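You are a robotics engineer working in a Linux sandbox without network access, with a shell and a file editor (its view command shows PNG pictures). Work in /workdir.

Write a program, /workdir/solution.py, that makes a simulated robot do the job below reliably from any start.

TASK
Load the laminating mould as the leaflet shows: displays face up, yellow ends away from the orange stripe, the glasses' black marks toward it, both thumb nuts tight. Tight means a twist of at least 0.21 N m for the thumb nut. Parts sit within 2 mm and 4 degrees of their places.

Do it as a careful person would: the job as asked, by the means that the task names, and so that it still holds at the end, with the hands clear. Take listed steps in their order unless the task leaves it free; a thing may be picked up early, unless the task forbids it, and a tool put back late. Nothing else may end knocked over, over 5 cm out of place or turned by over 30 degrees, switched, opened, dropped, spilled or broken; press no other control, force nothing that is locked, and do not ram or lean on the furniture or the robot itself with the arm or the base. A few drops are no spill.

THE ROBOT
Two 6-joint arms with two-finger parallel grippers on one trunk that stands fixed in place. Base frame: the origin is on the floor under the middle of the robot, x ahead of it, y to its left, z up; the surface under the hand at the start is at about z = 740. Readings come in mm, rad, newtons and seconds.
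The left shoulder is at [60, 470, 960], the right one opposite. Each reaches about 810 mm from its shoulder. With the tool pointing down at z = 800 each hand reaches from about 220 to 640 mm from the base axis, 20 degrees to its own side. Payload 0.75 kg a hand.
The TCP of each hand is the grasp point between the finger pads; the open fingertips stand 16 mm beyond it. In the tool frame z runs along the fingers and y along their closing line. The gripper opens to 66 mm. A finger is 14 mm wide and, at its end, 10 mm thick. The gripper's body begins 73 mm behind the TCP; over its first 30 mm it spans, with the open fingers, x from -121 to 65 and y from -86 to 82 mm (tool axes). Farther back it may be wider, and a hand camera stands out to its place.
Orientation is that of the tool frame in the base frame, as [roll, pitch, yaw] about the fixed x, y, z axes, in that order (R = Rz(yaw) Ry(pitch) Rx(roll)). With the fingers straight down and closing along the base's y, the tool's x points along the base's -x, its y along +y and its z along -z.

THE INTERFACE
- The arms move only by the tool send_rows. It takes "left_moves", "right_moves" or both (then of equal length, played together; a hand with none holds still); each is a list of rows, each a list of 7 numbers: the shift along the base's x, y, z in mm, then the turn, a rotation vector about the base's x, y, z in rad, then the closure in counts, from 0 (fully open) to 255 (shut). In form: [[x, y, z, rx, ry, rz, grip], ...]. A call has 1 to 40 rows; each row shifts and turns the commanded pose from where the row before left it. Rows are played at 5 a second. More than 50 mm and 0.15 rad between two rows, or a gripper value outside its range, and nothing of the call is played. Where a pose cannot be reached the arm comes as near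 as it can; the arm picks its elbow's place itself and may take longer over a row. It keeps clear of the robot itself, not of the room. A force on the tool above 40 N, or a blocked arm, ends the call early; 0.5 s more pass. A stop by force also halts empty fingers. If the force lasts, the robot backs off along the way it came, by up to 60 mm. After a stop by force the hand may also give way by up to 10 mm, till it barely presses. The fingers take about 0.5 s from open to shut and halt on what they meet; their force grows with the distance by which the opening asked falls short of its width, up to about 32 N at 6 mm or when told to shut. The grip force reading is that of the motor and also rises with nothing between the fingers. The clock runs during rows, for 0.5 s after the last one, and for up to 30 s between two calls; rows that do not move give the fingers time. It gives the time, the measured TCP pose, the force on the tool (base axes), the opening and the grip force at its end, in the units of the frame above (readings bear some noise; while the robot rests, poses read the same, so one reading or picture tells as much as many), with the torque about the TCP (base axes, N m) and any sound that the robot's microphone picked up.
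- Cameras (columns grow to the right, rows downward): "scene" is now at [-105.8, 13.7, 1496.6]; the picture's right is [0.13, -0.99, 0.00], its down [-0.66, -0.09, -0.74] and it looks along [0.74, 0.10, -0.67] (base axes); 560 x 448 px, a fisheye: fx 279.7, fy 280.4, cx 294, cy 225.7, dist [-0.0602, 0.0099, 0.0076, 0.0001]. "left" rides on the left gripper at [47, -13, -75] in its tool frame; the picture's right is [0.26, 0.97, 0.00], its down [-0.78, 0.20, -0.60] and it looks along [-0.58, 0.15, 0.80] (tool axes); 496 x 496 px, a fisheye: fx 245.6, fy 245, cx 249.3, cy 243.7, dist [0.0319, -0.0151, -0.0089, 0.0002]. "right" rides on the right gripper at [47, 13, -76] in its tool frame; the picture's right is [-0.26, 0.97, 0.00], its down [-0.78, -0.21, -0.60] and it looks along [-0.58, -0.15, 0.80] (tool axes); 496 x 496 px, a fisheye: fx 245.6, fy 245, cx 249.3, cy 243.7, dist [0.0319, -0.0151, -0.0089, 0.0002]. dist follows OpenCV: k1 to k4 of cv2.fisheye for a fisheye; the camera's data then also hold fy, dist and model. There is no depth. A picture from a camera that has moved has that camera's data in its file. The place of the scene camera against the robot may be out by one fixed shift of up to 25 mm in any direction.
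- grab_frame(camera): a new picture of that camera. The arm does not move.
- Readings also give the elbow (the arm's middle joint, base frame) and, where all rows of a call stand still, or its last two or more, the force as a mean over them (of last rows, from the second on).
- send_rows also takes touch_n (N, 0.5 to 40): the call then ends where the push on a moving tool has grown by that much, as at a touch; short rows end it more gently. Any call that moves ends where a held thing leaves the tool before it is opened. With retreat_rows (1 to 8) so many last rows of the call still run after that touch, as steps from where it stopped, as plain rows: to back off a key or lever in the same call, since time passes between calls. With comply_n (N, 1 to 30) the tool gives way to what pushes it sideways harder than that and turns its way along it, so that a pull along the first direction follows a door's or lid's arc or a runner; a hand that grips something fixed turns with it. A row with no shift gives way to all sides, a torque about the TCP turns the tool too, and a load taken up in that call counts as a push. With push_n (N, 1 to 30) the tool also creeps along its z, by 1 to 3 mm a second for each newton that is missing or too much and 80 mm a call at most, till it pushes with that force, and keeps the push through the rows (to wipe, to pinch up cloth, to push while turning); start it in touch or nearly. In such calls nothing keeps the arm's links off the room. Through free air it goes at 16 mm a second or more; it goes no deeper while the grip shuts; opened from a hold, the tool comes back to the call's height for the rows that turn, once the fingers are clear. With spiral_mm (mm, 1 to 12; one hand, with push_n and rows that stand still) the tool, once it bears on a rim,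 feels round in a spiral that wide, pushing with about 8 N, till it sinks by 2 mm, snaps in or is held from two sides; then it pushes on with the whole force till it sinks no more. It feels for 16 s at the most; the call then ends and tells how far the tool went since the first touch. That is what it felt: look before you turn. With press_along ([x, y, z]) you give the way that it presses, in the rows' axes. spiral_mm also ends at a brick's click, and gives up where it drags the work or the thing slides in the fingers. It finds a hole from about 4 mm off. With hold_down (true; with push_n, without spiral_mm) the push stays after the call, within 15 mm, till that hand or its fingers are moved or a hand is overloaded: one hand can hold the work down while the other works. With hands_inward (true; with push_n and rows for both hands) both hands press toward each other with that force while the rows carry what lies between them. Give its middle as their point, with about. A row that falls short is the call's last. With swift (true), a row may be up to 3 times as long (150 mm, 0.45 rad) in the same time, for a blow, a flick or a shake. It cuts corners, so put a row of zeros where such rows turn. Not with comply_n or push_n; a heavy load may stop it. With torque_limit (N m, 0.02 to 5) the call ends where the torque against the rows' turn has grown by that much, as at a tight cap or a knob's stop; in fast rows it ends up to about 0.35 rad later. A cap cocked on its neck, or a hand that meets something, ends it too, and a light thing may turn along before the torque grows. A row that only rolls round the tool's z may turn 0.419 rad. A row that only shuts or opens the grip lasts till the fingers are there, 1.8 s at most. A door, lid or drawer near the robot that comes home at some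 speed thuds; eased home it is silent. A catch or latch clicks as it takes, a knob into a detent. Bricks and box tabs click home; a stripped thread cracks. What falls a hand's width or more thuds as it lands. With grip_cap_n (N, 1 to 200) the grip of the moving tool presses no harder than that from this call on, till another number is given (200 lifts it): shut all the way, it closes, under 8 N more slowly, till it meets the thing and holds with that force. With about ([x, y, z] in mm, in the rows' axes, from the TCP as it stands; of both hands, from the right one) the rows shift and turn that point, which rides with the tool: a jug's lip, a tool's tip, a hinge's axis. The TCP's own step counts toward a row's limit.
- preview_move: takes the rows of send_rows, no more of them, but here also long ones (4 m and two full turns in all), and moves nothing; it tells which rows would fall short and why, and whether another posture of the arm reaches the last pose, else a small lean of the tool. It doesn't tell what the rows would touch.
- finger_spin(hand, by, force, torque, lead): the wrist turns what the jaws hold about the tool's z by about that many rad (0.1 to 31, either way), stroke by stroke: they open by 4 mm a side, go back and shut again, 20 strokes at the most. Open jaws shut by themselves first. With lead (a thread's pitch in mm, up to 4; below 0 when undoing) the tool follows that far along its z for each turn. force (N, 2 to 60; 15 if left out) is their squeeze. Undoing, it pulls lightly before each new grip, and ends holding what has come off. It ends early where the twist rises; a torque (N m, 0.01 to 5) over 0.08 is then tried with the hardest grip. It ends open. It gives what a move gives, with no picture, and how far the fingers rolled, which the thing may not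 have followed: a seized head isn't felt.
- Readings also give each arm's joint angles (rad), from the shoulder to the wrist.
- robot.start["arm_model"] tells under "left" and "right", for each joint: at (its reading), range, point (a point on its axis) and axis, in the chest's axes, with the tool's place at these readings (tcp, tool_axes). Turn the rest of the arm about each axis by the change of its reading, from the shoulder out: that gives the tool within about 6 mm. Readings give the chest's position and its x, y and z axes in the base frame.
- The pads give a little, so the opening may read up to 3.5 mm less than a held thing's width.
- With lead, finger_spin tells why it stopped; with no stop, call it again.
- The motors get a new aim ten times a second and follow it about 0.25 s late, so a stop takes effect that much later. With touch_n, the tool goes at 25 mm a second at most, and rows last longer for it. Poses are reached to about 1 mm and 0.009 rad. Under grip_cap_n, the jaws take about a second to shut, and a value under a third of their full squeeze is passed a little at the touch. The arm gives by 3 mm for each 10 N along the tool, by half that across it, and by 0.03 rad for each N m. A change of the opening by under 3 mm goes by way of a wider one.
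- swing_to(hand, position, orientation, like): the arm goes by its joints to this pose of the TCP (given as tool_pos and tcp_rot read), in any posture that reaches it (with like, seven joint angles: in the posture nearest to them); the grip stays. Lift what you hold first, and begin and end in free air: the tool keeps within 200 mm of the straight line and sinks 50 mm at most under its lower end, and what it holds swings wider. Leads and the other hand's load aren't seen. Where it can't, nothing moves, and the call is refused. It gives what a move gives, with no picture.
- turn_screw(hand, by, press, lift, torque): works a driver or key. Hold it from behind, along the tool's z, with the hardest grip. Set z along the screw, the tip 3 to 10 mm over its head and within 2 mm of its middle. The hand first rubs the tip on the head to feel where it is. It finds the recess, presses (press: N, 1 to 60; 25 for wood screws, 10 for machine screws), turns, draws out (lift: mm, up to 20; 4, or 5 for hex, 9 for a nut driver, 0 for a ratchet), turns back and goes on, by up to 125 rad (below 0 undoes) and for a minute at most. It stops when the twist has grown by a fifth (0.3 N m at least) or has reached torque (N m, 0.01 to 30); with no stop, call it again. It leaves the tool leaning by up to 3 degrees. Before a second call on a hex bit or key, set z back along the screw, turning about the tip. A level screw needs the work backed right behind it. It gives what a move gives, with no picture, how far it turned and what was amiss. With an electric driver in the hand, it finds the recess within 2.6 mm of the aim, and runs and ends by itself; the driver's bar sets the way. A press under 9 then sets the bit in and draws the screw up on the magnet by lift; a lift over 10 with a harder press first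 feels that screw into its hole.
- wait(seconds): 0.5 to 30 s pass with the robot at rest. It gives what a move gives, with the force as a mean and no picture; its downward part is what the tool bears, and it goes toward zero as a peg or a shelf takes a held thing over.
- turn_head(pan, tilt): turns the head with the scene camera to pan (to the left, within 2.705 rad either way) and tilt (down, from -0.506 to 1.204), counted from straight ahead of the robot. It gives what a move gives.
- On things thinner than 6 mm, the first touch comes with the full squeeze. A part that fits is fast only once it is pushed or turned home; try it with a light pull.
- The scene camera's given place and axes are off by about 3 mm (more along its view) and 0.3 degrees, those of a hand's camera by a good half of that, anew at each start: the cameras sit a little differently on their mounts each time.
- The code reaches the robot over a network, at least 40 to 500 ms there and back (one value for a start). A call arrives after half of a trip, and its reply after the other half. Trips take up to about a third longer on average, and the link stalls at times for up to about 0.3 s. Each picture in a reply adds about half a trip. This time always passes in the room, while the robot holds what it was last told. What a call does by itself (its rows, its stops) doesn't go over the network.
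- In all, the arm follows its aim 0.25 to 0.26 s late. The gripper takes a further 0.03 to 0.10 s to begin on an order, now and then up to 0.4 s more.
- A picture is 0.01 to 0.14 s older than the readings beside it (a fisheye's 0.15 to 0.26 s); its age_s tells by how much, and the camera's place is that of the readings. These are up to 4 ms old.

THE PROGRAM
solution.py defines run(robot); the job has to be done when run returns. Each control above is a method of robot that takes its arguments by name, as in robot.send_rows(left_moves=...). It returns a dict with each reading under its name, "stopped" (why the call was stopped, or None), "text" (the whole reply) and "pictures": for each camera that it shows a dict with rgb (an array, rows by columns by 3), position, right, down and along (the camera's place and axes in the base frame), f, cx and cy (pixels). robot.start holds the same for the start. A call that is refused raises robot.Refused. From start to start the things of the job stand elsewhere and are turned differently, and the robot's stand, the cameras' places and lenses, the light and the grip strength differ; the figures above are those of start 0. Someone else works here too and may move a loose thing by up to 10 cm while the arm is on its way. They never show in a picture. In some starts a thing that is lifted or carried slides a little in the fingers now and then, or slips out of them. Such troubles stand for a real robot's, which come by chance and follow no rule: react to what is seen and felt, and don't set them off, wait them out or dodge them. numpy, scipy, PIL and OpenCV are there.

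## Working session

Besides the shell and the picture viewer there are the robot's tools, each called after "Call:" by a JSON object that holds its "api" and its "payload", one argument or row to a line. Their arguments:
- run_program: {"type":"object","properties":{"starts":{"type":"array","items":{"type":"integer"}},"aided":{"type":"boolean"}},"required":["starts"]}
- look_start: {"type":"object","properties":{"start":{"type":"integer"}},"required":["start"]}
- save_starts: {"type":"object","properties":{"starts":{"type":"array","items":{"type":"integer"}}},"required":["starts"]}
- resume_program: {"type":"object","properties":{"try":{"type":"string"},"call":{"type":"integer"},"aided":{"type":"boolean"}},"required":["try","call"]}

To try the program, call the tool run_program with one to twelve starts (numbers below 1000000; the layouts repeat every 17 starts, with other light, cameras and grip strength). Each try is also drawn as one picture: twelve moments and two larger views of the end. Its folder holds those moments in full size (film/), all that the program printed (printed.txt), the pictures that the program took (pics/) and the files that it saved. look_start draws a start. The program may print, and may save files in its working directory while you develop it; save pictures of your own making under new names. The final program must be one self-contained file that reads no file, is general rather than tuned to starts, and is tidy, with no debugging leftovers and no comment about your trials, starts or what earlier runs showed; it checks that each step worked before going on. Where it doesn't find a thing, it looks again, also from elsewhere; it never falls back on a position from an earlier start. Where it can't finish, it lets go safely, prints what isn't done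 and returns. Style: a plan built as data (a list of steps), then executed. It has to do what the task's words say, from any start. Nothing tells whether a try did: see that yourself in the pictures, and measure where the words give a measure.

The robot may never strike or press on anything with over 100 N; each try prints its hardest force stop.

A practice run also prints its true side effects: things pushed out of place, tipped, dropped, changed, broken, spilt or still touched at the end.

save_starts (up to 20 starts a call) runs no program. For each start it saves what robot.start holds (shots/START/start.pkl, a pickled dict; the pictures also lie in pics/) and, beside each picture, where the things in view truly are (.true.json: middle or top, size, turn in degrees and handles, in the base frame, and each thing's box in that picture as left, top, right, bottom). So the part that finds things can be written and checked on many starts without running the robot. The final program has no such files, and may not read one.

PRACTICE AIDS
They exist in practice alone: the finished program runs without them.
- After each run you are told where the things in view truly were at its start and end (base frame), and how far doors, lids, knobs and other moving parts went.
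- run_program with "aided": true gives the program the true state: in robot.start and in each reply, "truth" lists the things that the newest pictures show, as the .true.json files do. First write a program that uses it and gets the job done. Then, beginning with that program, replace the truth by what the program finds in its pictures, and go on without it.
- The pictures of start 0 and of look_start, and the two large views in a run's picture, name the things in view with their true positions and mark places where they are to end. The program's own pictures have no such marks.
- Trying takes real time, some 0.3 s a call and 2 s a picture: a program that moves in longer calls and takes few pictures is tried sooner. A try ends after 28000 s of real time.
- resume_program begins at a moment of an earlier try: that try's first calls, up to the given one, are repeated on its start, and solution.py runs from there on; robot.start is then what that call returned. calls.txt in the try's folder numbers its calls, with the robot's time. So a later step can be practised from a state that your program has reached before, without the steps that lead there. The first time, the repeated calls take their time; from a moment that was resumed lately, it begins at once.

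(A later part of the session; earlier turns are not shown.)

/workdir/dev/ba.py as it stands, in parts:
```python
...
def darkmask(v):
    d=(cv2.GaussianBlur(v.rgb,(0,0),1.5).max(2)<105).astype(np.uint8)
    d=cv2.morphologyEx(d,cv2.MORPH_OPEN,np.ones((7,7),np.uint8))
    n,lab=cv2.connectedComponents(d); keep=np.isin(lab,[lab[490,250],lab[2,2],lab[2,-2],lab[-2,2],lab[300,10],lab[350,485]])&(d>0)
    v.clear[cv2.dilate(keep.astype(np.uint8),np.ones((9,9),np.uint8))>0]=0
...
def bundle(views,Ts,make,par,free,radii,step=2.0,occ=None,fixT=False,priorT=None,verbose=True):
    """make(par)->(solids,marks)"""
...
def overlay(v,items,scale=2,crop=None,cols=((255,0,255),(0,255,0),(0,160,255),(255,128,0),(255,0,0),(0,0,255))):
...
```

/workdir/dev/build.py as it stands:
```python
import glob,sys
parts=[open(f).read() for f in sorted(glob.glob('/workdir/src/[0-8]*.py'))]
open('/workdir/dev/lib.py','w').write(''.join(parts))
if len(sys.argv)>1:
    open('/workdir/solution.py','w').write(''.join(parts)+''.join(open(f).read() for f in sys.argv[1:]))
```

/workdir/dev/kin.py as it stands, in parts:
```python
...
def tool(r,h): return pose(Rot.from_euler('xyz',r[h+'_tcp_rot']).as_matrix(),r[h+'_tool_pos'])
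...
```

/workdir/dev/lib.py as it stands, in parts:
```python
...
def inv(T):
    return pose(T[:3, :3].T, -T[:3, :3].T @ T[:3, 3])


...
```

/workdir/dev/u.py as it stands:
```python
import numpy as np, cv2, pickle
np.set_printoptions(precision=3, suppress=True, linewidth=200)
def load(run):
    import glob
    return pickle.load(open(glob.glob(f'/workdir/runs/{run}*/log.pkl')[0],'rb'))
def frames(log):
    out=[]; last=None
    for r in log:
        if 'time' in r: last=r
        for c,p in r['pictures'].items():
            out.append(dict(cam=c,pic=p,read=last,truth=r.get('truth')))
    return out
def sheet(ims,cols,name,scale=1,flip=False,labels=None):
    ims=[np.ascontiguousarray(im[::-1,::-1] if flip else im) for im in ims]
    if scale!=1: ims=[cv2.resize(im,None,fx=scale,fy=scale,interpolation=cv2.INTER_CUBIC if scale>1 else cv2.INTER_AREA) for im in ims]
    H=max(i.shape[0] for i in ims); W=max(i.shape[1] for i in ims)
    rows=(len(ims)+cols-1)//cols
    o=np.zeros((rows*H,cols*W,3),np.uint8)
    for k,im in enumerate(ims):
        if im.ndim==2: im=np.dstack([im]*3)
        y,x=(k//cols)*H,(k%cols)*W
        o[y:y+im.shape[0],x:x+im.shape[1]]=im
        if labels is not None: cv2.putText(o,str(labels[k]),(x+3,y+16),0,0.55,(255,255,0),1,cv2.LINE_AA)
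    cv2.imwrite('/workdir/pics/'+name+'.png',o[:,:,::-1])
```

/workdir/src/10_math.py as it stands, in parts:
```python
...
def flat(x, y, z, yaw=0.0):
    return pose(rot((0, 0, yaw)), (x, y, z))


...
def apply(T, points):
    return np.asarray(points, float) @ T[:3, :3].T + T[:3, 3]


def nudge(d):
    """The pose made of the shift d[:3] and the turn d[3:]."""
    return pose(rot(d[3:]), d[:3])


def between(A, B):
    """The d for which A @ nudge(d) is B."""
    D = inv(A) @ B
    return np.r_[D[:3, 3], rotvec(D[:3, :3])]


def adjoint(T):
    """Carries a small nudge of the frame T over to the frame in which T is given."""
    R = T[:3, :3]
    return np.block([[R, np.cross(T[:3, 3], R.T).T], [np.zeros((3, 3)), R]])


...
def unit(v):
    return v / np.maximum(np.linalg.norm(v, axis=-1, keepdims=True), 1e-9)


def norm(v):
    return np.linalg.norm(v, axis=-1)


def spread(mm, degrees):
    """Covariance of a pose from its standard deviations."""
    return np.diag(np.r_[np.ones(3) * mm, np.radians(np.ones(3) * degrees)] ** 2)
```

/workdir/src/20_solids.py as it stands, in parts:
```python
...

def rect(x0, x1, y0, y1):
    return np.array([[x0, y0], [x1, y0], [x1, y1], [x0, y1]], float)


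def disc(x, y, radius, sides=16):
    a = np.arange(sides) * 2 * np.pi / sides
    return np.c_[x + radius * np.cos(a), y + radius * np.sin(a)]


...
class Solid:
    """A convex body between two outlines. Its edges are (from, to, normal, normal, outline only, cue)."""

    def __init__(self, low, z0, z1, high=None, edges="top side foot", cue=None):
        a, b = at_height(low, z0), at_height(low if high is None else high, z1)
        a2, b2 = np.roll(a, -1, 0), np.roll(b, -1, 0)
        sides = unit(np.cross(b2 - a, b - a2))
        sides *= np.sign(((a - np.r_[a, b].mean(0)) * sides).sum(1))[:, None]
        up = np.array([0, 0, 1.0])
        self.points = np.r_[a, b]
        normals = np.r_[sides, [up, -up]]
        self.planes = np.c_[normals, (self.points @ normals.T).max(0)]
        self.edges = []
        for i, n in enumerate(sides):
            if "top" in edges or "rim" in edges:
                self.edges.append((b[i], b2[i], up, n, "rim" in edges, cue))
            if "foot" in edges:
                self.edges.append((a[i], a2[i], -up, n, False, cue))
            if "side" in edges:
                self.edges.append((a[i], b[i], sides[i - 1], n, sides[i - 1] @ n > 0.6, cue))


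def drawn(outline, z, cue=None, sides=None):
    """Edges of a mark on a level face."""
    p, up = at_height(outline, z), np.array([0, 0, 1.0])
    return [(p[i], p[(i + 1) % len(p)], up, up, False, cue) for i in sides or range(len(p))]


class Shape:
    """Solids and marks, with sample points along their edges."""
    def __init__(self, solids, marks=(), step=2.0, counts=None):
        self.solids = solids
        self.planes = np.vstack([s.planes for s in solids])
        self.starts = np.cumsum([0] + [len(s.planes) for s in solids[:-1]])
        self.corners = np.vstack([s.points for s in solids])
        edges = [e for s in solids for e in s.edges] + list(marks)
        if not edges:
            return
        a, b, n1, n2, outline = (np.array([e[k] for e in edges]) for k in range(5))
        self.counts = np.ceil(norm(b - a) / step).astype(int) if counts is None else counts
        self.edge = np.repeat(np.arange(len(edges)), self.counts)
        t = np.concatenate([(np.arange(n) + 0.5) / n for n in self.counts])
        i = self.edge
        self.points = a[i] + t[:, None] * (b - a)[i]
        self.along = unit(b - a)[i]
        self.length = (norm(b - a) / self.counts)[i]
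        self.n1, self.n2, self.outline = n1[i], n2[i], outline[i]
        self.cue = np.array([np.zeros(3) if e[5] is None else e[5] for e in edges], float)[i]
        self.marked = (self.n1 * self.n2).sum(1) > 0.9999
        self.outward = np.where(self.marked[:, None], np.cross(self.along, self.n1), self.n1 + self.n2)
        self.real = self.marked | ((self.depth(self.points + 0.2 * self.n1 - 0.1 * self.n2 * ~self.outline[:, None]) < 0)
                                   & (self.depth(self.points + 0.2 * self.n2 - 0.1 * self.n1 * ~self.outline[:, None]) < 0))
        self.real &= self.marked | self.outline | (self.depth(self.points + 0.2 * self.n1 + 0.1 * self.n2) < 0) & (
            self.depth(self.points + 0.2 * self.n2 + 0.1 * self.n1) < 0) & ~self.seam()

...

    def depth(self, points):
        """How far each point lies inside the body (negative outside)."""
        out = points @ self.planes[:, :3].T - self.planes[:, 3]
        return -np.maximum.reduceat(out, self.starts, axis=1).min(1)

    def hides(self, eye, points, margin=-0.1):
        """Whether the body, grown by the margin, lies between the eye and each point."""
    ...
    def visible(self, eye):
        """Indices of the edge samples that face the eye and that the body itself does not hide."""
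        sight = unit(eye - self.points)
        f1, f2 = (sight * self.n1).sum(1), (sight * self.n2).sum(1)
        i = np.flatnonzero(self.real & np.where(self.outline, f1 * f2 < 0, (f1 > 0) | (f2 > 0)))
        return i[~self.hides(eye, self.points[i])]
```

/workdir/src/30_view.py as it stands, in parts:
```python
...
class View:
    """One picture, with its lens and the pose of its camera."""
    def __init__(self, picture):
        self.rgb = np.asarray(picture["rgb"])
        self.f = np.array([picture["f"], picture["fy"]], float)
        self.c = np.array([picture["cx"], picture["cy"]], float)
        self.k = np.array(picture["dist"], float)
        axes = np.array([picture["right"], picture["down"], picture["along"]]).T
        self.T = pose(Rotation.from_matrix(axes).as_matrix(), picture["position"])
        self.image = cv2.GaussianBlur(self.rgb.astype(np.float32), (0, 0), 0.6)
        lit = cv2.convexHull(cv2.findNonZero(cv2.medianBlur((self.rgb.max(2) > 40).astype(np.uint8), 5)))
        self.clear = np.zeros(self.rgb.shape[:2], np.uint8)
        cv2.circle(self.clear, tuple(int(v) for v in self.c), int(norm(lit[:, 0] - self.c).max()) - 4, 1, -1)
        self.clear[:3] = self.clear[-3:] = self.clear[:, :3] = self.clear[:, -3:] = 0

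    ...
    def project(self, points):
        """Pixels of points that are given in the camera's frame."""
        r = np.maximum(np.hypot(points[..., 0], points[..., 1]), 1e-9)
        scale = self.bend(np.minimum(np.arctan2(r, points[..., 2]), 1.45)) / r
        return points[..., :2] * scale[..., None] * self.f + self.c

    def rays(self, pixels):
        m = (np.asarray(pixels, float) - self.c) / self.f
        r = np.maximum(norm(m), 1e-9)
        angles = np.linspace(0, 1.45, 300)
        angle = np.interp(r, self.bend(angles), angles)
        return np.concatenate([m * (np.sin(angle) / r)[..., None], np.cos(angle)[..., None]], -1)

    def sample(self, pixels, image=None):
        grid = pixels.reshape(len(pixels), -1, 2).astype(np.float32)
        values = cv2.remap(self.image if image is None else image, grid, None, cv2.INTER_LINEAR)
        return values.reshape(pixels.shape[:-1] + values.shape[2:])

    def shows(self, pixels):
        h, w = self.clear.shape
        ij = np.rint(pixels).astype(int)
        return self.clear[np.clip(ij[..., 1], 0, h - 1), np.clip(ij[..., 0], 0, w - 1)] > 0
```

View /workdir/pics/a.png

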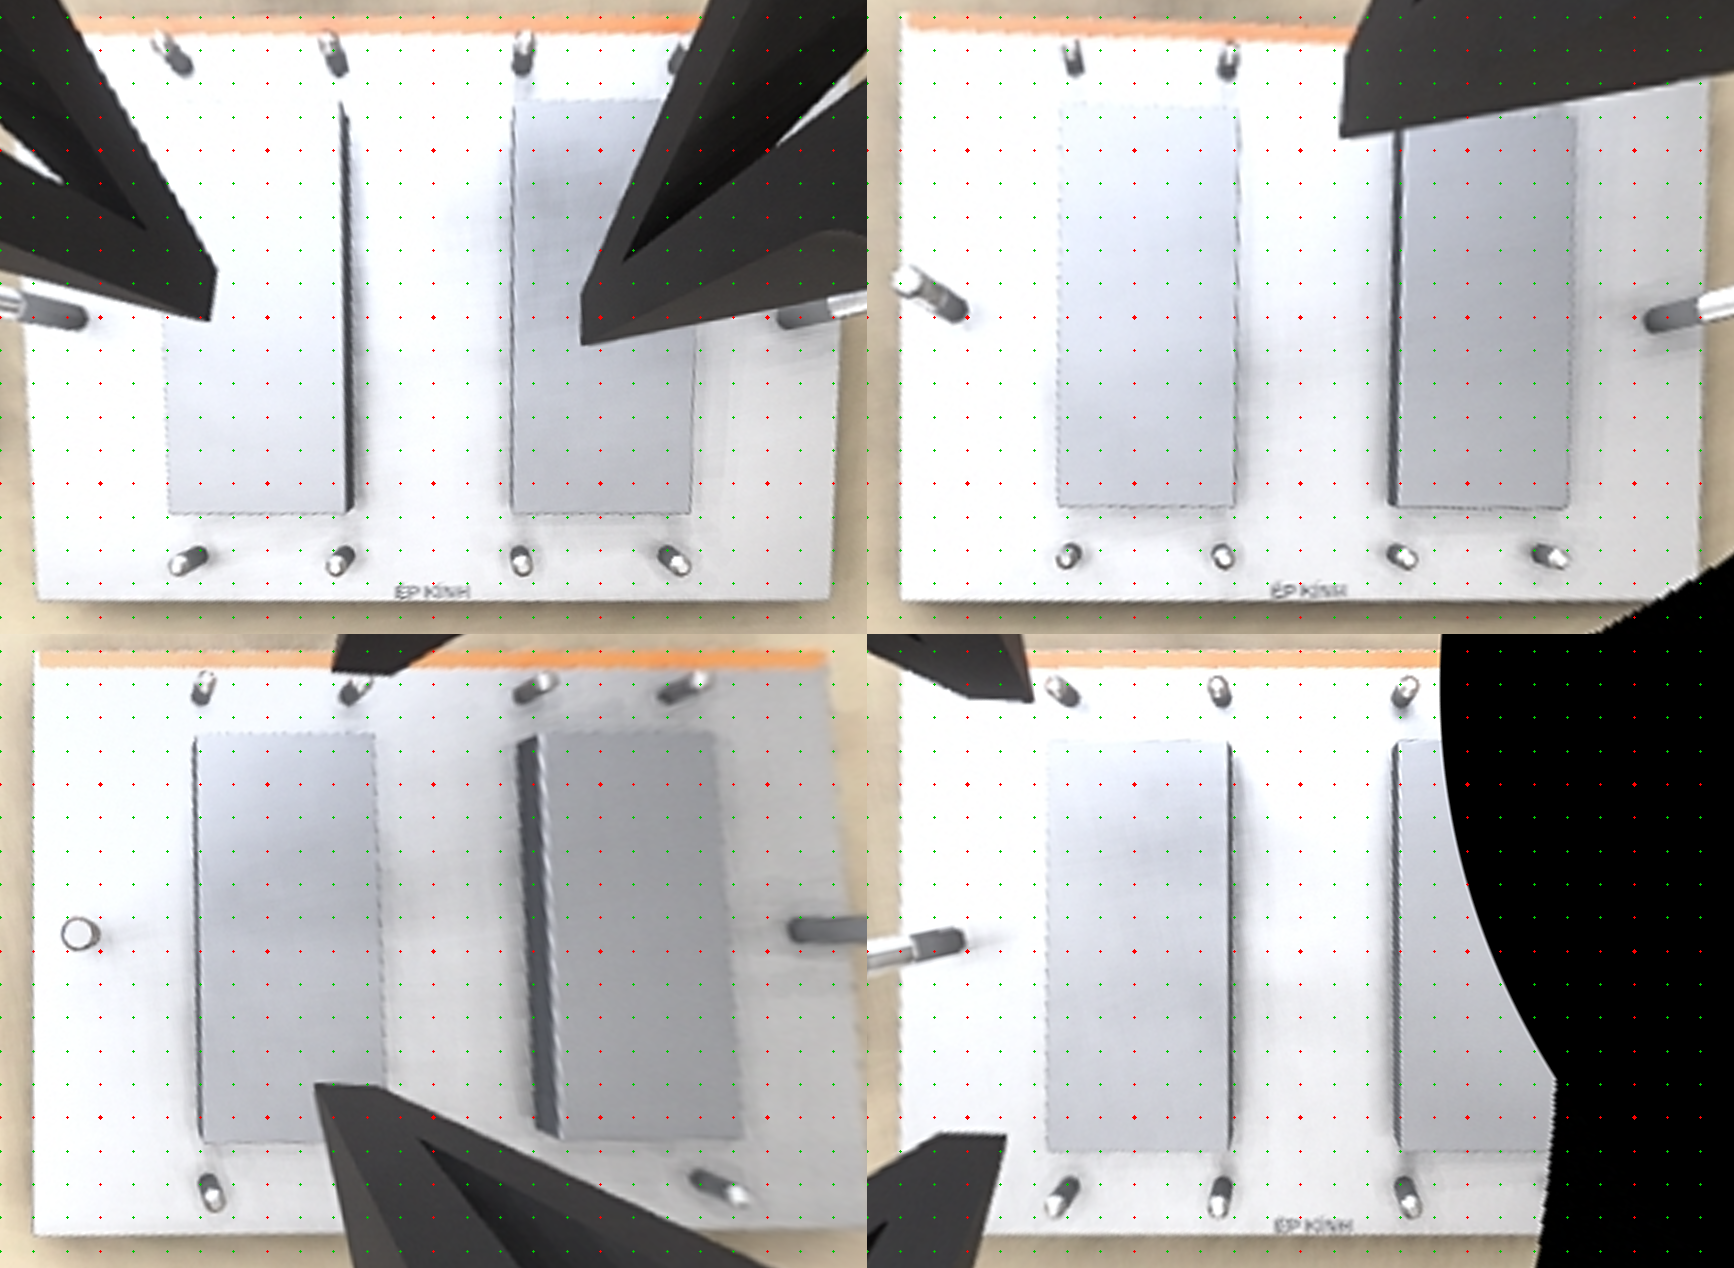

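```bash
cd /workdir; python3 - <<'EOF'
s=open('src/20_solids.py').read()
a=s.index("        self.cue = np.array([np.zeros(3)"); b=s.index("    def depth(self")
s=s[:a]+'''        self.cue = np.array([e[5] for e in edges])[i]
        self.marked = (self.n1 * self.n2).sum(1) > 0.9999
        self.outward = unit(np.where(self.marked[:, None], np.cross(self.along, self.n1), self.n1 + self.n2))
        into1, into2 = np.cross(self.along, self.n1), np.cross(self.along, self.n2)
        into1 *= -np.sign((into1 * self.n2).sum(1))[:, None]
        into2 *= -np.sign((into2 * self.n1).sum(1))[:, None]
        covered = [self.depth(self.points + 0.2 * (n + into)) > 0 for n, into in ((self.n1, into1), (self.n2, into2))]
        beyond = [self.depth(self.points - 0.2 * (n + into)) > 0 for n, into in ((self.n1, into1), (self.n2, into2))]
        standing = self.depth(self.points + 0.2 * self.outward) > 0
        seam = (covered[0] & beyond[1] | covered[1] & beyond[0]) & ~standing
        self.real = self.marked | ~(seam | covered[0] & covered[1])
        self.hollow = standing & ~self.marked

'''+s[b:]
s=s.replace('edges="top side foot", cue=None','edges="top side foot", cue=ANY').replace("def drawn(outline, z, cue=None","def drawn(outline, z, cue=ANY")
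s=s.replace('''def rect(x0''','''# What rises from outside to inside at an edge: any colour, or one mix of red, green and blue.
ANY, RED, BLUE, YELLOW, LIGHT, DARK = range(6)
MIXES = np.array([[0, 0, 0], [1, -1, 0], [-1.5, 0, 1.5], [0.75, 0.75, -1.5], [0.2, 0.3, 0.5], [-0.33, -0.33, -0.33]], np.float32)


def rect(x0''',1)
s=s.replace('''        i = np.flatnonzero(self.real & np.where(self.outline, f1 * f2 < 0, (f1 > 0) | (f2 > 0)))
''','''        facing = np.where(self.hollow, (f1 > 0) | (f2 > 0), np.where(self.outline, f1 * f2 < 0, (f1 > 0) | (f2 > 0)))
        i = np.flatnonzero(self.real & facing)
''')
open('src/20_solids.py','w').write(s)
s=open('src/30_view.py').read()
s=s.replace("        lit = cv2","        self.maps = {}\n        lit = cv2")
s+='''    def edge_maps(self, cue, blur):
        """For each of 16 inward directions, how near each pixel lies to an edge of that direction (0 to 1)."""
        if (cue, 0) not in self.maps:
            gx, gy = (cv2.Sobel(self.image, cv2.CV_32F, a, b) / 8 for a, b in ((1, 0), (0, 1)))
            if cue == ANY:
                xx, yy, xy = (gx * gx).mean(2), (gy * gy).mean(2), (gx * gy).mean(2)
                size, angle = np.sqrt(xx + yy), 0.5 * np.arctan2(2 * xy, xx - yy)
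            else:
                gx, gy = gx @ MIXES[cue], gy @ MIXES[cue]
                size, angle = np.hypot(gx, gy), np.arctan2(gy, gx)
            x, y = np.meshgrid(*(np.arange(n, dtype=np.float32) for n in size.shape[::-1]))
            ridge = self.clear > 0
            for s in (1, -1):
                ridge &= size >= cv2.remap(size, x + s * np.cos(angle), y + s * np.sin(angle), cv2.INTER_LINEAR)
            strength = ridge * size ** 2 / (size ** 2 + 4.0 ** 2)
            period = np.pi if cue == ANY else 2 * np.pi
            off = [np.abs((angle - k * np.pi / 8 + period / 2) % period - period / 2) for k in range(8 if cue == ANY else 16)]
            self.maps[cue, 0] = [(strength * np.clip(2.2 - 4 * o, 0, 1)).astype(np.float32) for o in off]
        if (cue, blur) not in self.maps:
            reach = np.ones((2 * int(blur * 0.6) + 1,) * 2, np.uint8)
            maps = [np.minimum(cv2.GaussianBlur(m, (0, 0), blur) * blur * 2.5, 1) for m in self.maps[cue, 0]]
            self.maps[cue, blur] = np.array(maps * (2 if cue == ANY else 1))
        return self.maps[cue, blur]

'''
s=s.replace("            reach = np.ones((2 * int(blur * 0.6) + 1,) * 2, np.uint8)\n","")
open('src/30_view.py','w').write(s)
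EOF
cat > src/35_fit.py <<'EOF'

# ---------------------------------------------------------------- fitting a shape to a picture

class Edges:
    """The edge samples of a shape as they should appear, for its pose T in the camera's frame."""

    def __init__(self, view, shape, T, blockers=(), most=700):
        eye = inv(T)[:3, 3]
        i = shape.visible(eye)
        points = apply(T, shape.points[i])
        pixels = view.project(points)
        keep = view.shows(pixels)
        for body, place, margin in blockers:
            back = inv(place)
            keep[keep] = ~body.hides(back[:3, 3], apply(back, points[keep]), margin)
        pick = np.flatnonzero(keep)
        stride = max(1.0, len(pick) / most)
        pick = pick[(np.arange(int(len(pick) / stride)) * stride).astype(int)]
        self.index = i = i[pick]
        self.pixels, points = pixels[pick], points[pick]
        moved = np.stack([view.project(points + 0.01 * axis) - self.pixels for axis in T[:3, :3].T], 2) / 0.01
        self.flow = np.concatenate([moved, np.cross(shape.points[i][:, None], moved)], 2)
        along = np.einsum("nij,nj->ni", moved, shape.along[i])
        self.weight = np.minimum(norm(along) * shape.length[i] * stride, 8.0)
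        self.along = unit(along)
        self.inward = self.along[:, ::-1] * [1, -1]
        outward = np.einsum("nij,nj->ni", moved, shape.outward[i])
        self.inward *= np.where((outward * self.inward).sum(1) > 0, -1, 1)[:, None]
        self.J = np.einsum("ni,nij->nj", self.inward, self.flow)
        sight = eye - shape.points[i]
        outline = (sight * shape.n1[i]).sum(1) * (sight * shape.n2[i]).sum(1) < 0
        self.cue = np.where(outline | shape.marked[i], shape.cue[i], ANY)

    def find(self, view, reach):
        """Offset and strength of the likeliest edge of the picture across each sample."""
        s = np.arange(-reach - 0.75, reach + 0.76, 0.25)
        line = self.pixels[:, None] + s[:, None] * self.inward[:, None]
        profile = sum(view.sample(line + k * self.along[:, None]) for k in (-1, 0, 1)) / 3
        step, s = profile[:, 4:] - profile[:, :-4], s[3:-3]
        size = np.where(self.cue[:, None] == ANY, norm(step) / 1.73, np.einsum("nkc,nc->nk", step, MIXES[self.cue]))
        a, b, c = size[:, :-2], size[:, 1:-1], size[:, 2:]
        rank = np.where((b >= a) & (b > c) & (b > 1.5), np.sqrt(np.abs(b)) * np.exp(-(s / reach) ** 2), 0)
        best = np.arange(len(rank)), rank.argmax(1)
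        a, b, c = a[best], b[best], c[best]
        offset = s[best[1]] + 0.25 * np.clip(0.5 * (a - c) / np.minimum(a - 2 * b + c, -1e-6), -1, 1)
        return offset, np.where(rank[best] > 0, b * b / (b * b + 5.0 ** 2), 0)


@dataclass
class Fit:
    T: np.ndarray           # pose in the camera's frame
    info: np.ndarray        # inverse covariance that the picture alone gives
    share: float            # part of the expected edges that was found
    support: float          # their length in pixels
    cost: float             # squared distance from the prior, in standard deviations


def search(view, shape, T, cov, blockers, keep=3):
    """The few poses near T at which the shape's edges lie best on those of the picture."""
    e = Edges(view, shape, T, blockers, most=220)
    if len(e.index) < 8:
        return []
    random = np.random.default_rng(0)
    stiffness = e.J.T @ e.J / len(e.J)
    wander = np.sqrt(np.trace(stiffness @ cov))
    if wander < 1.0:
        return [T]
    prior = np.linalg.inv(cov)
    facing = np.rint(np.arctan2(e.inward[:, 1], e.inward[:, 0]) * 8 / np.pi).astype(int) % 16
    weight = e.weight / e.weight.sum()
    flow = e.flow.astype(np.float32)
    height, width = view.clear.shape

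    def score(d, blur):
        d = d.astype(np.float32)
        x = np.clip(e.pixels[:, 0] + d @ flow[:, 0].T + 0.5, 0, width - 1).astype(int)
        y = np.clip(e.pixels[:, 1] + d @ flow[:, 1].T + 0.5, 0, height - 1).astype(int)
        total = -0.004 * ((d @ prior) * d).sum(1)
        for cue in np.unique(e.cue):
            k = e.cue == cue
            total += view.edge_maps(cue, blur)[facing[k], y[:, k], x[:, k]] @ weight[k]
        return total

    def distinct(d, blur, count):
        d = d[np.argsort(-score(d, blur))[:400]]
        chosen = []
        while len(d) and len(chosen) < count:
            chosen.append(d[0])
            d = d[(((d - d[0]) @ stiffness) * (d - d[0])).sum(1) > (0.6 * blur) ** 2]
        return np.array(chosen)

    blurs = [b for b in (5.0, 2.5, 1.3) if b < max(wander, 1.4)]
    d = random.standard_normal((int(np.clip(300 * wander, 600, 4000)), 6)) @ np.linalg.cholesky(cov).T * 1.2
    d[0] = 0
    for blur, count in zip(blurs, (24, 12, 8)[-len(blurs):]):
        d = distinct(d, blur, count)
        for size in (1.0, 0.7, 0.5, 0.35):
            steps = np.linalg.cholesky(np.linalg.inv(prior + 6 * stiffness / (size * 1.5 * blur) ** 2))
            tries = d[:, None] + random.standard_normal((len(d), 40, 6)) @ steps.T
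            tries[:, 0] = d
            d = tries[np.arange(len(d)), score(tries.reshape(-1, 6), blur).reshape(len(d), -1).argmax(1)]
    return [T @ nudge(x) for x in distinct(d, 1.3, keep)]


def refine(view, shape, T, start, cov, blockers):
    """Draws the pose from start onto the nearest edges; T and cov are the prior."""
    prior, now = np.linalg.inv(cov), start
    for reach in (4.0, 3.0, 2.0, 1.5):
        e = Edges(view, shape, now, blockers)
        if len(e.index) < 8:
            return None
        offset, strength = e.find(view, reach)
        trust = e.weight / (3.0 + e.weight.sum() / 150) / 0.3 ** 2
        d, back = np.zeros(6), between(now, T)
        for _ in range(4):
            close = 1 / (1 + ((offset - e.J @ d) / (0.3 * reach)) ** 2)
            w = strength * close * trust
            info = e.J.T @ (e.J * w[:, None])
            d = np.linalg.solve(info + prior, e.J.T @ (w * offset) + prior @ back)
        now = now @ nudge(d)
    found = (strength * np.exp(-((offset - e.J @ d) / 1.0) ** 2) * e.weight).sum()
    back = between(T, now)
    return Fit(now, info, found / e.weight.sum(), found, back @ prior @ back)


def fit(view, shape, T, cov, blockers=()):
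    """The best pose of the shape near T, or None where too little of it is in the picture."""
    fits = [refine(view, shape, T, start, cov, blockers) for start in search(view, shape, T, cov, blockers)]
    return max((f for f in fits if f), key=lambda f: f.share - 0.003 * f.cost, default=None)

EOF
cd dev; python3 build.py; cat > t1.py <<'EOF'
from ba import *
import time
F=frames(load('004'))[9:]+frames(load('005'))[3:4]
V=[View(f['pic']) for f in F]
for v in V: darkmask(v)
W=flat(376,135,740,-np.pi/2)
def make(p):
    s=[Solid(rect(-p['X'],p['X'],-p['Y'],p['Y']),0,p['h'],cue=BLUE)]
    for k in (-1,1):
        c=k*p['bay']
        s.append(Solid(rect(c-p['bx'],c+p['bx'],-p['by'],p['by']),p['h'],p['bh']))
        s.append(Solid(disc(k*p['sx'],0,p['sr']),p['h'],p['sh'],edges='rim side foot'))
        for a in (-1,1):
            for b in (-1,1):
                s.append(Solid(disc(c+a*p['px'],b*p['py'],p['pr']),p['h'],p['ph'],edges='side foot'))
    return s,drawn(rect(-p['X'],p['X'],p['s0'],p['s1']),p['h'],YELLOW,[0,2])
par=dict(X=120,Y=85,h=10,bay=48,bx=25,by=58,bh=18,sx=106,sr=4,sh=53,px=23,py=73,pr=3,ph=19,s0=80,s1=84.5)
S=Shape(*make(par))
Ts=[]
for v in V:
    T=inv(v.T)@W; A=adjoint(inv(T)); t=time.time()
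    f=fit(v,S,T,A@spread(7,3)@A.T); Ts.append(f.T)
    print(round(time.time()-t,2),'%.2f %d %.1f'%(f.share,f.support,f.cost),np.degrees(between(inv(T),inv(f.T))[3:]), between(inv(T),inv(f.T))[:3])
Ts,par=bundle(V,Ts,make,par,[k for k in par if k not in 'X'],[5,4,3,3,2,2,1.5])
pickle.dump((Ts,par),open('t1.pkl','wb'))
S=Shape(*make(par))
sheet([overlay(V[i],[(S,Ts[i])],2) for i in (18,13)],2,'a',flip=True)
EOF
python3 t1.py
```

```text
0.7 0.63 1065 5.2 [-3.167  0.869  2.787] [-3.587 -5.509 10.105]
0.76 0.57 1238 4.9 [-3.01   0.522  2.998] [-0.279 -4.788 10.492]
0.8 0.59 1250 5.0 [-3.436 -1.796  3.378] [ 2.623 -7.632  5.534]
0.77 0.60 1394 4.7 [-2.33   0.36   4.588] [-3.218 -5.773  6.177]
0.7 0.61 1564 3.9 [ 0.191 -0.657  4.112] [ 1.867 -0.247  9.593]
0.72 0.61 1436 3.7 [ 1.23  -1.922  3.264] [ 4.935 -1.192  8.405]
0.77 0.62 1626 3.3 [ 1.029 -2.797  2.375] [ 4.522 -2.358  7.474]
0.69 0.61 1555 3.9 [ 0.43  -0.621  4.178] [ 0.729 -1.091  9.476]
0.62 0.58 1225 4.9 [-3.428 -1.809  3.239] [ 2.09  -7.931  5.345]
0.69 0.58 1353 3.9 [-3.016 -1.979  2.282] [ 0.71  -6.997  6.156]
0.79 0.62 1335 4.6 [-1.177 -4.257  1.32 ] [ 7.382 -4.111  5.612]
0.81 0.60 1423 3.9 [-2.905 -1.11   2.822] [-1.809 -6.18   7.111]
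0.78 0.60 1220 5.3 [-2.857 -1.968  3.556] [ 2.203 -6.99   8.494]
0.79 0.56 1461 4.0 [-2.614 -1.782  3.384] [ 0.002 -6.68   5.743]
0.79 0.54 1162 5.0 [-3.382 -1.055  3.368] [-2.358 -7.912  6.403]
0.81 0.71 901 4.0 [-1.597 -0.836  3.821] [-1.075 -2.123  9.673]
0.78 0.65 829 4.3 [-2.281 -1.449  3.633] [ 0.436 -3.804  9.231]
0.73 0.57 1379 5.4 [-3.783 -1.876  2.858] [ 1.813 -9.033  5.276]
0.77 0.43 734 3.2 [-0.434 -4.081  2.394] [-0.871 -1.946  5.128]
0.63 0.61 1186 5.0 [-3.588 -1.642  2.977] [ 3.854 -8.252  4.276]
21.63 0.60 1605 5.4 [-3.254 -0.555  2.986] [-0.845 -7.189  9.891]
{'Y': '84.87(0.02)', 'h': '1.08(0.27)', 'bay': '48.40(0.01)', 'bx': '25.08(0.01)', 'by': '56.32(0.02)', 'bh': '11.23(0.27)', 'sx': '104.72(0.03)', 'sr': '3.91(0.01)', 'sh': '46.21(0.32)', 'px': '22.17(0.01)', 'py': '70.92(0.02)', 'pr': '2.92(0.01)', 'ph': '18.41(0.71)', 's0': '79.63(0.02)', 's1': '84.86(0.02)'}
[0.21 0.21 0.22 0.21 0.2  0.19 0.25 0.21 0.21 0.17 0.19 0.17 0.21 0.2  0.16 0.16 0.26 0.16 0.35 0.2  0.19]
```

View /workdir/pics/a.png

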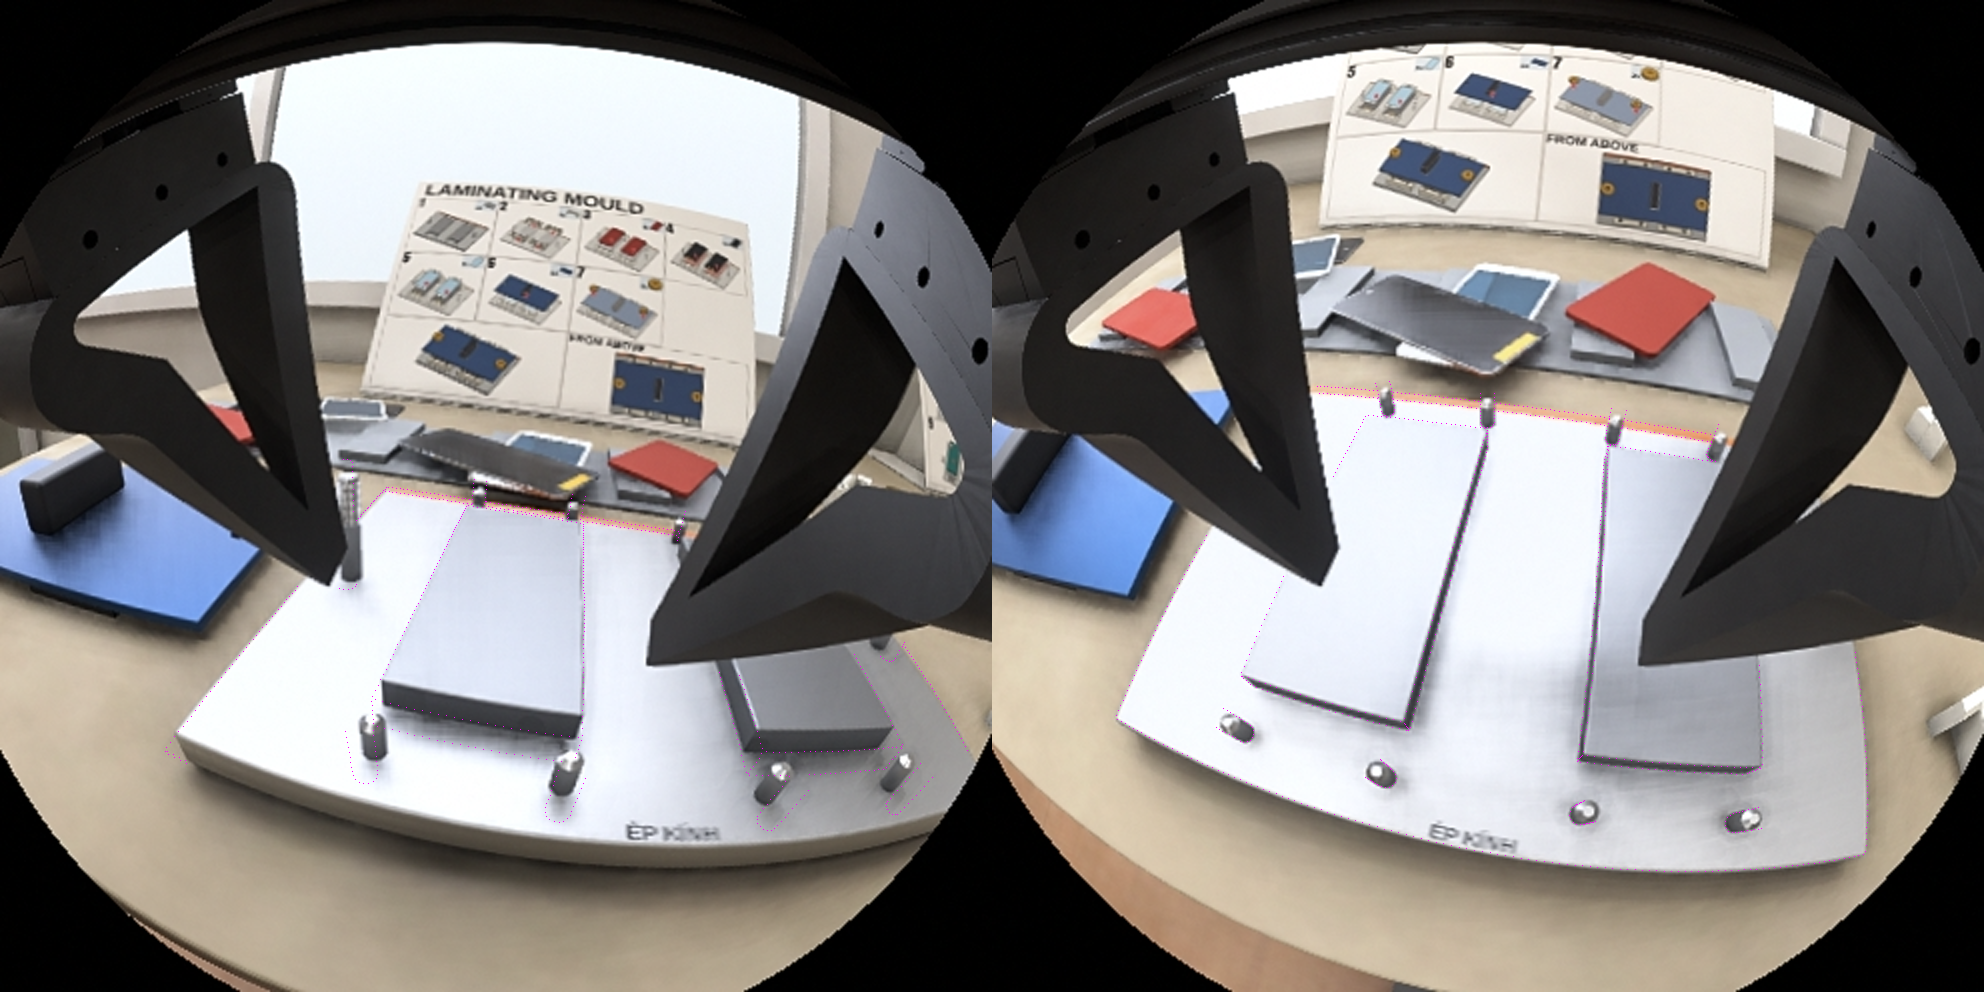

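```bash
cd /workdir; python3 - <<'EOF'
s=open('src/30_view.py').read()
s=s.replace("""            maps = [np.minimum(cv2.GaussianBlur(m, (0, 0), blur) * blur * 2.5, 1) for m in self.maps[cue, 0]]
""","""            maps = [cv2.convertScaleAbs(cv2.GaussianBlur(m, (0, 0), blur), alpha=255 * 2.5 * blur) for m in self.maps[cue, 0]]
""").replace("(0 to 1)","(0 to 255)")
open('src/30_view.py','w').write(s)
s=open('src/35_fit.py').read()
s=s.replace("weight = e.weight / e.weight.sum()","weight = e.weight / e.weight.sum() / 255")
open('src/35_fit.py','w').write(s)
EOF
cd dev; python3 build.py; python3 - <<'EOF'
s=open('t1.py').read()
s=s.replace("par=dict(X=120,Y=85,h=10,bay=48,bx=25,by=58,bh=18,sx=106,sr=4,sh=53,px=23,py=73,pr=3,ph=19,s0=80,s1=84.5)","par=dict(X=120,Y=85,h=8,bay=48.4,bx=25,by=56.3,bh=18,sx=104.7,sr=4,sh=53,px=22.2,py=71,pr=3,ph=17,pt=20,ptr=1.5,s0=79.7,s1=85)")
s=s.replace("edges='side foot'))\n","edges='side foot'))\n                s.append(Solid(disc(c+a*p['px'],b*p['py'],p['pr']),p['ph'],p['pt'],disc(c+a*p['px'],b*p['py'],p['ptr']),edges='side rim'))\n")
s=s.replace("Ts.append(f.T)","Ts.append(f.T); v.maps={}").replace("    print(round","    0 and print(round").replace("not in 'X'","not in ('X','h')")
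s=s.replace("sheet([overlay(V[i],[(S,Ts[i])],2) for i in (18,13)],2,'a',flip=True)","sheet([overlay(V[18],[(S,Ts[18])],4)[150:1100,200:1700]],1,'a',flip=True)")
open('t1.py','w').write(s)
EOF
python3 t1.py
```

```text
{'Y': '84.89(0.02)', 'bay': '48.44(0.01)', 'bx': '25.11(0.01)', 'by': '56.39(0.02)', 'bh': '18.01(0.03)', 'sx': '104.82(0.03)', 'sr': '3.93(0.01)', 'sh': '54.33(0.19)', 'px': '22.19(0.01)', 'py': '71.00(0.02)', 'pr': '2.97(0.01)', 'ph': '15.80(0.15)', 'pt': '20.45(0.14)', 'ptr': '0.92(0.09)', 's0': '79.64(0.02)', 's1': '84.86(0.02)'}
[0.21 0.21 0.22 0.2  0.2  0.2  0.25 0.2  0.21 0.17 0.2  0.17 0.23 0.21 0.17 0.17 0.29 0.16 0.23 0.19 0.19]
```

View /workdir/pics/a.png

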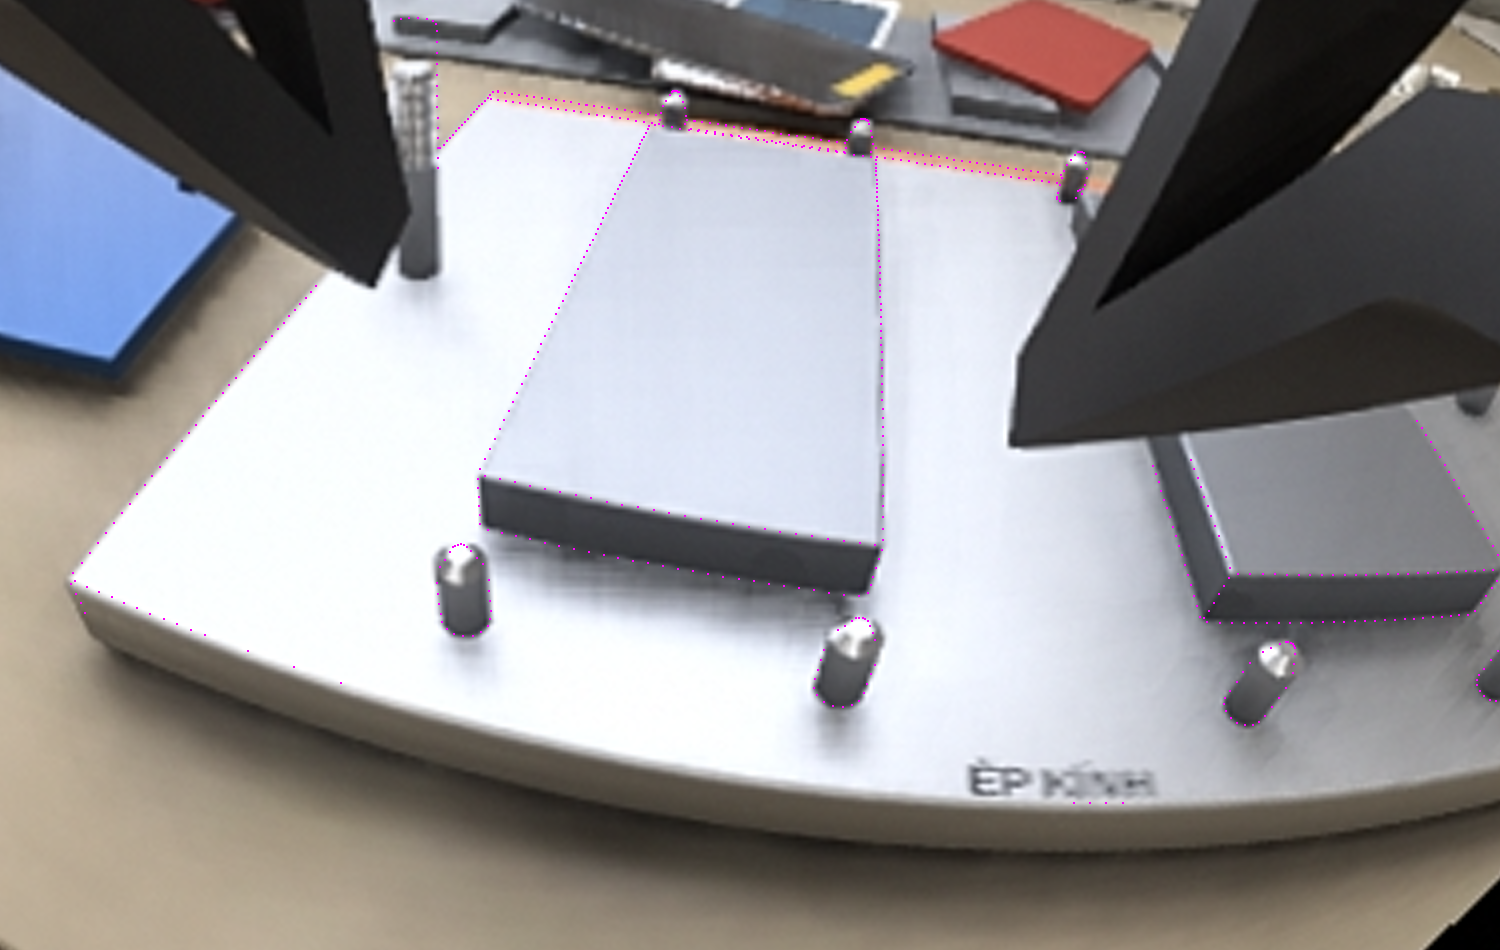

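```bash
cd /workdir/dev; cat > t2.py <<'EOF'
from ba import *
from kin import tool
F=frames(load('005'))[3:]
def camtool(f): return inv(tool(f['read'],f['cam']))@View(f['pic']).T
print(camtool(F[0]),camtool(F[3]),camtool(F[30]))
def tri(obs):
    A=np.zeros((3,3)); b=np.zeros(3); L=[]
    for k,side,x,y in obs:
        f=F[k]; v=View(f['pic']); T=camtool(f); d=T[:3,:3]@v.rays(np.array([(x+.5)/1.3-.5,(y+.5)/1.3-.5])); o=T[:3,3].copy()
        o[1]*=side; d[1]*=side; o[1]-=f['read'][f['cam']+'_finger_gap']/2
        M=np.eye(3)-np.outer(d,d); A+=M; b+=M@o; L.append((M,o))
    p=np.linalg.solve(A,b); return p.round(1),np.round([norm(M@(p-o)) for M,o in L],1)
print('tip+x',tri([(0,1,431,264),(3,1,384,250),(6,1,334,237),(0,-1,224,213),(3,-1,277,223)]))
print('tip-x',tri([(0,1,421,288),(3,1,375,275),(0,-1,222,240),(3,-1,275,248)]))
print('base-x',tri([(0,1,458,528),(3,1,398,533),(6,1,324,533),(0,-1,108,488),(3,-1,180,513)]))
print('concave in',tri([(0,1,565,362),(3,1,538,349),(6,1,400,325),(0,-1,85,255),(3,-1,205,282)]))
print('concave out',tri([(3,-1,135,252),(6,-1,222,268)]))
print('bulge in top',tri([(6,-1,341,299),(6,1,436,323),(3,-1,165,265),(3,1,540,349)]))
print('bulge out top',tri([(6,-1,165,256),(6,1,537,338),(3,-1,42,234),(3,1,606,368)]))
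print('bulge in bot',tri([(6,-1,308,442),(6,1,447,458),(3,-1,113,400),(3,1,550,455)]))
print('bulge out bot',tri([(6,-1,102,398),(6,1,558,456),(3,1,617,450)]))
print('block in +x',tri([(6,-1,300,588),(6,1,466,570),(3,-1,63,540),(3,1,580,540)]))
print('block out +x',tri([(6,-1,52,518),(6,1,587,537)]))
print('block in -x',tri([(0,1,490,583),(3,1,427,597),(6,1,338,603),(0,-1,72,553),(3,-1,160,582)]))
print('hole1',tri([(0,1,586,489),(3,1,525,501),(6,1,416,511),(0,-1,7,415),(3,-1,120,466)]))
print('hole2',tri([(0,1,540,520),(3,1,475,532),(6,1,375,538),(0,-1,44,465),(3,-1,143,504)]))
print('hole3',tri([(0,1,501,541),(3,1,437,551),(6,1,347,553),(0,-1,73,496),(3,-1,159,526)]))
print('tri apex',tri([(0,1,440,307),(3,1,392,293),(0,-1,196,257),(3,-1,262,268)]))
print('tri base',tri([(0,1,477,525),(3,1,416,528),(6,1,337,527),(0,-1,96,476),(3,-1,176,503)]))
v=View(F[0]['pic']); T=camtool(F[0])
for x,y in [(130,600),(250,615),(330,616),(450,600),(520,575)]:
    d=T[:3,:3]@v.rays(np.array([x/1.3,y/1.3])); print(d/abs(d[0]))
EOF
python3 t2.py
```

```text
[[  0.255  -0.776  -0.577  47.273]
 [  0.967   0.204   0.153 -13.737]
 [ -0.001  -0.597   0.802 -75.782]
 [  0.      0.      0.      1.   ]] [[  0.256  -0.776  -0.576  47.219]
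 [  0.967   0.206   0.152 -12.376]
 [  0.001  -0.596   0.803 -74.182]
 [  0.      0.      0.      1.   ]] [[ -0.255  -0.776  -0.576  46.772]
 [  0.967  -0.204  -0.153  15.221]
 [  0.002  -0.596   0.803 -74.964]
 [  0.      0.      0.      1.   ]]
tip+x (array([11.2,  0.7, 18. ]), array([0.6, 0.7, 2.2, 2.5, 0.8]))
tip-x (array([ 2.1,  1. , 17.8]), array([1.1, 0.8, 1.7, 1.4]))
base-x (array([-22.1,   7. , -55.8]), array([0.7, 1.1, 2.8, 2.8, 1. ]))
concave in (array([ 28.4,   2.8, -46.7]), array([3. , 3. , 2.8, 1.9, 1. ]))
concave out (array([ 15.8,  26.1, -22.4]), array([0.1, 0.1]))
bulge in top (array([ 28.7,   7.3, -45.2]), array([0. , 2.2, 1.5, 0.7]))
bulge out top (array([ 29. ,  27.3, -44.6]), array([0.7, 2.9, 1. , 1.6]))
bulge in bot (array([ 20.8,   8.8, -58.7]), array([0.2, 1.7, 1.1, 0.8]))
bulge out bot (array([ 20.9,  29.1, -59.2]), array([0.4, 1.4, 1.1]))
block in +x (array([ 20.4,   8.7, -72.3]), array([0.5, 2. , 1. , 1.2]))
block out +x (array([ 18.1,  30.8, -72.3]), array([0.1, 0.1]))
block in -x (array([-13.5,   6.8, -72.8]), array([1.1, 1.1, 2.4, 3. , 1. ]))
hole1 (array([ 16.2,   7.2, -63.7]), array([1.1, 0.9, 2.5, 2.4, 1.3]))
hole2 (array([  3.9,   7.4, -63.7]), array([1.1, 0.8, 2.6, 2.5, 1.4]))
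hole3 (array([ -8.1,   7.3, -63.6]), array([1.2, 0.7, 2.8, 2.5, 1.4]))
tri apex (array([3.9, 3.1, 2.4]), array([1. , 1.6, 3.2, 1.1]))
tri base (array([-14.2,   7.1, -56.8]), array([1.5, 0.9, 2.4, 2.6, 1. ]))
[-1.    -0.268 -0.052]
[-1.     0.061 -0.01 ]
[-1.     0.281  0.001]
[-1.     0.681  0.011]
[-1.     1.018  0.034]
```

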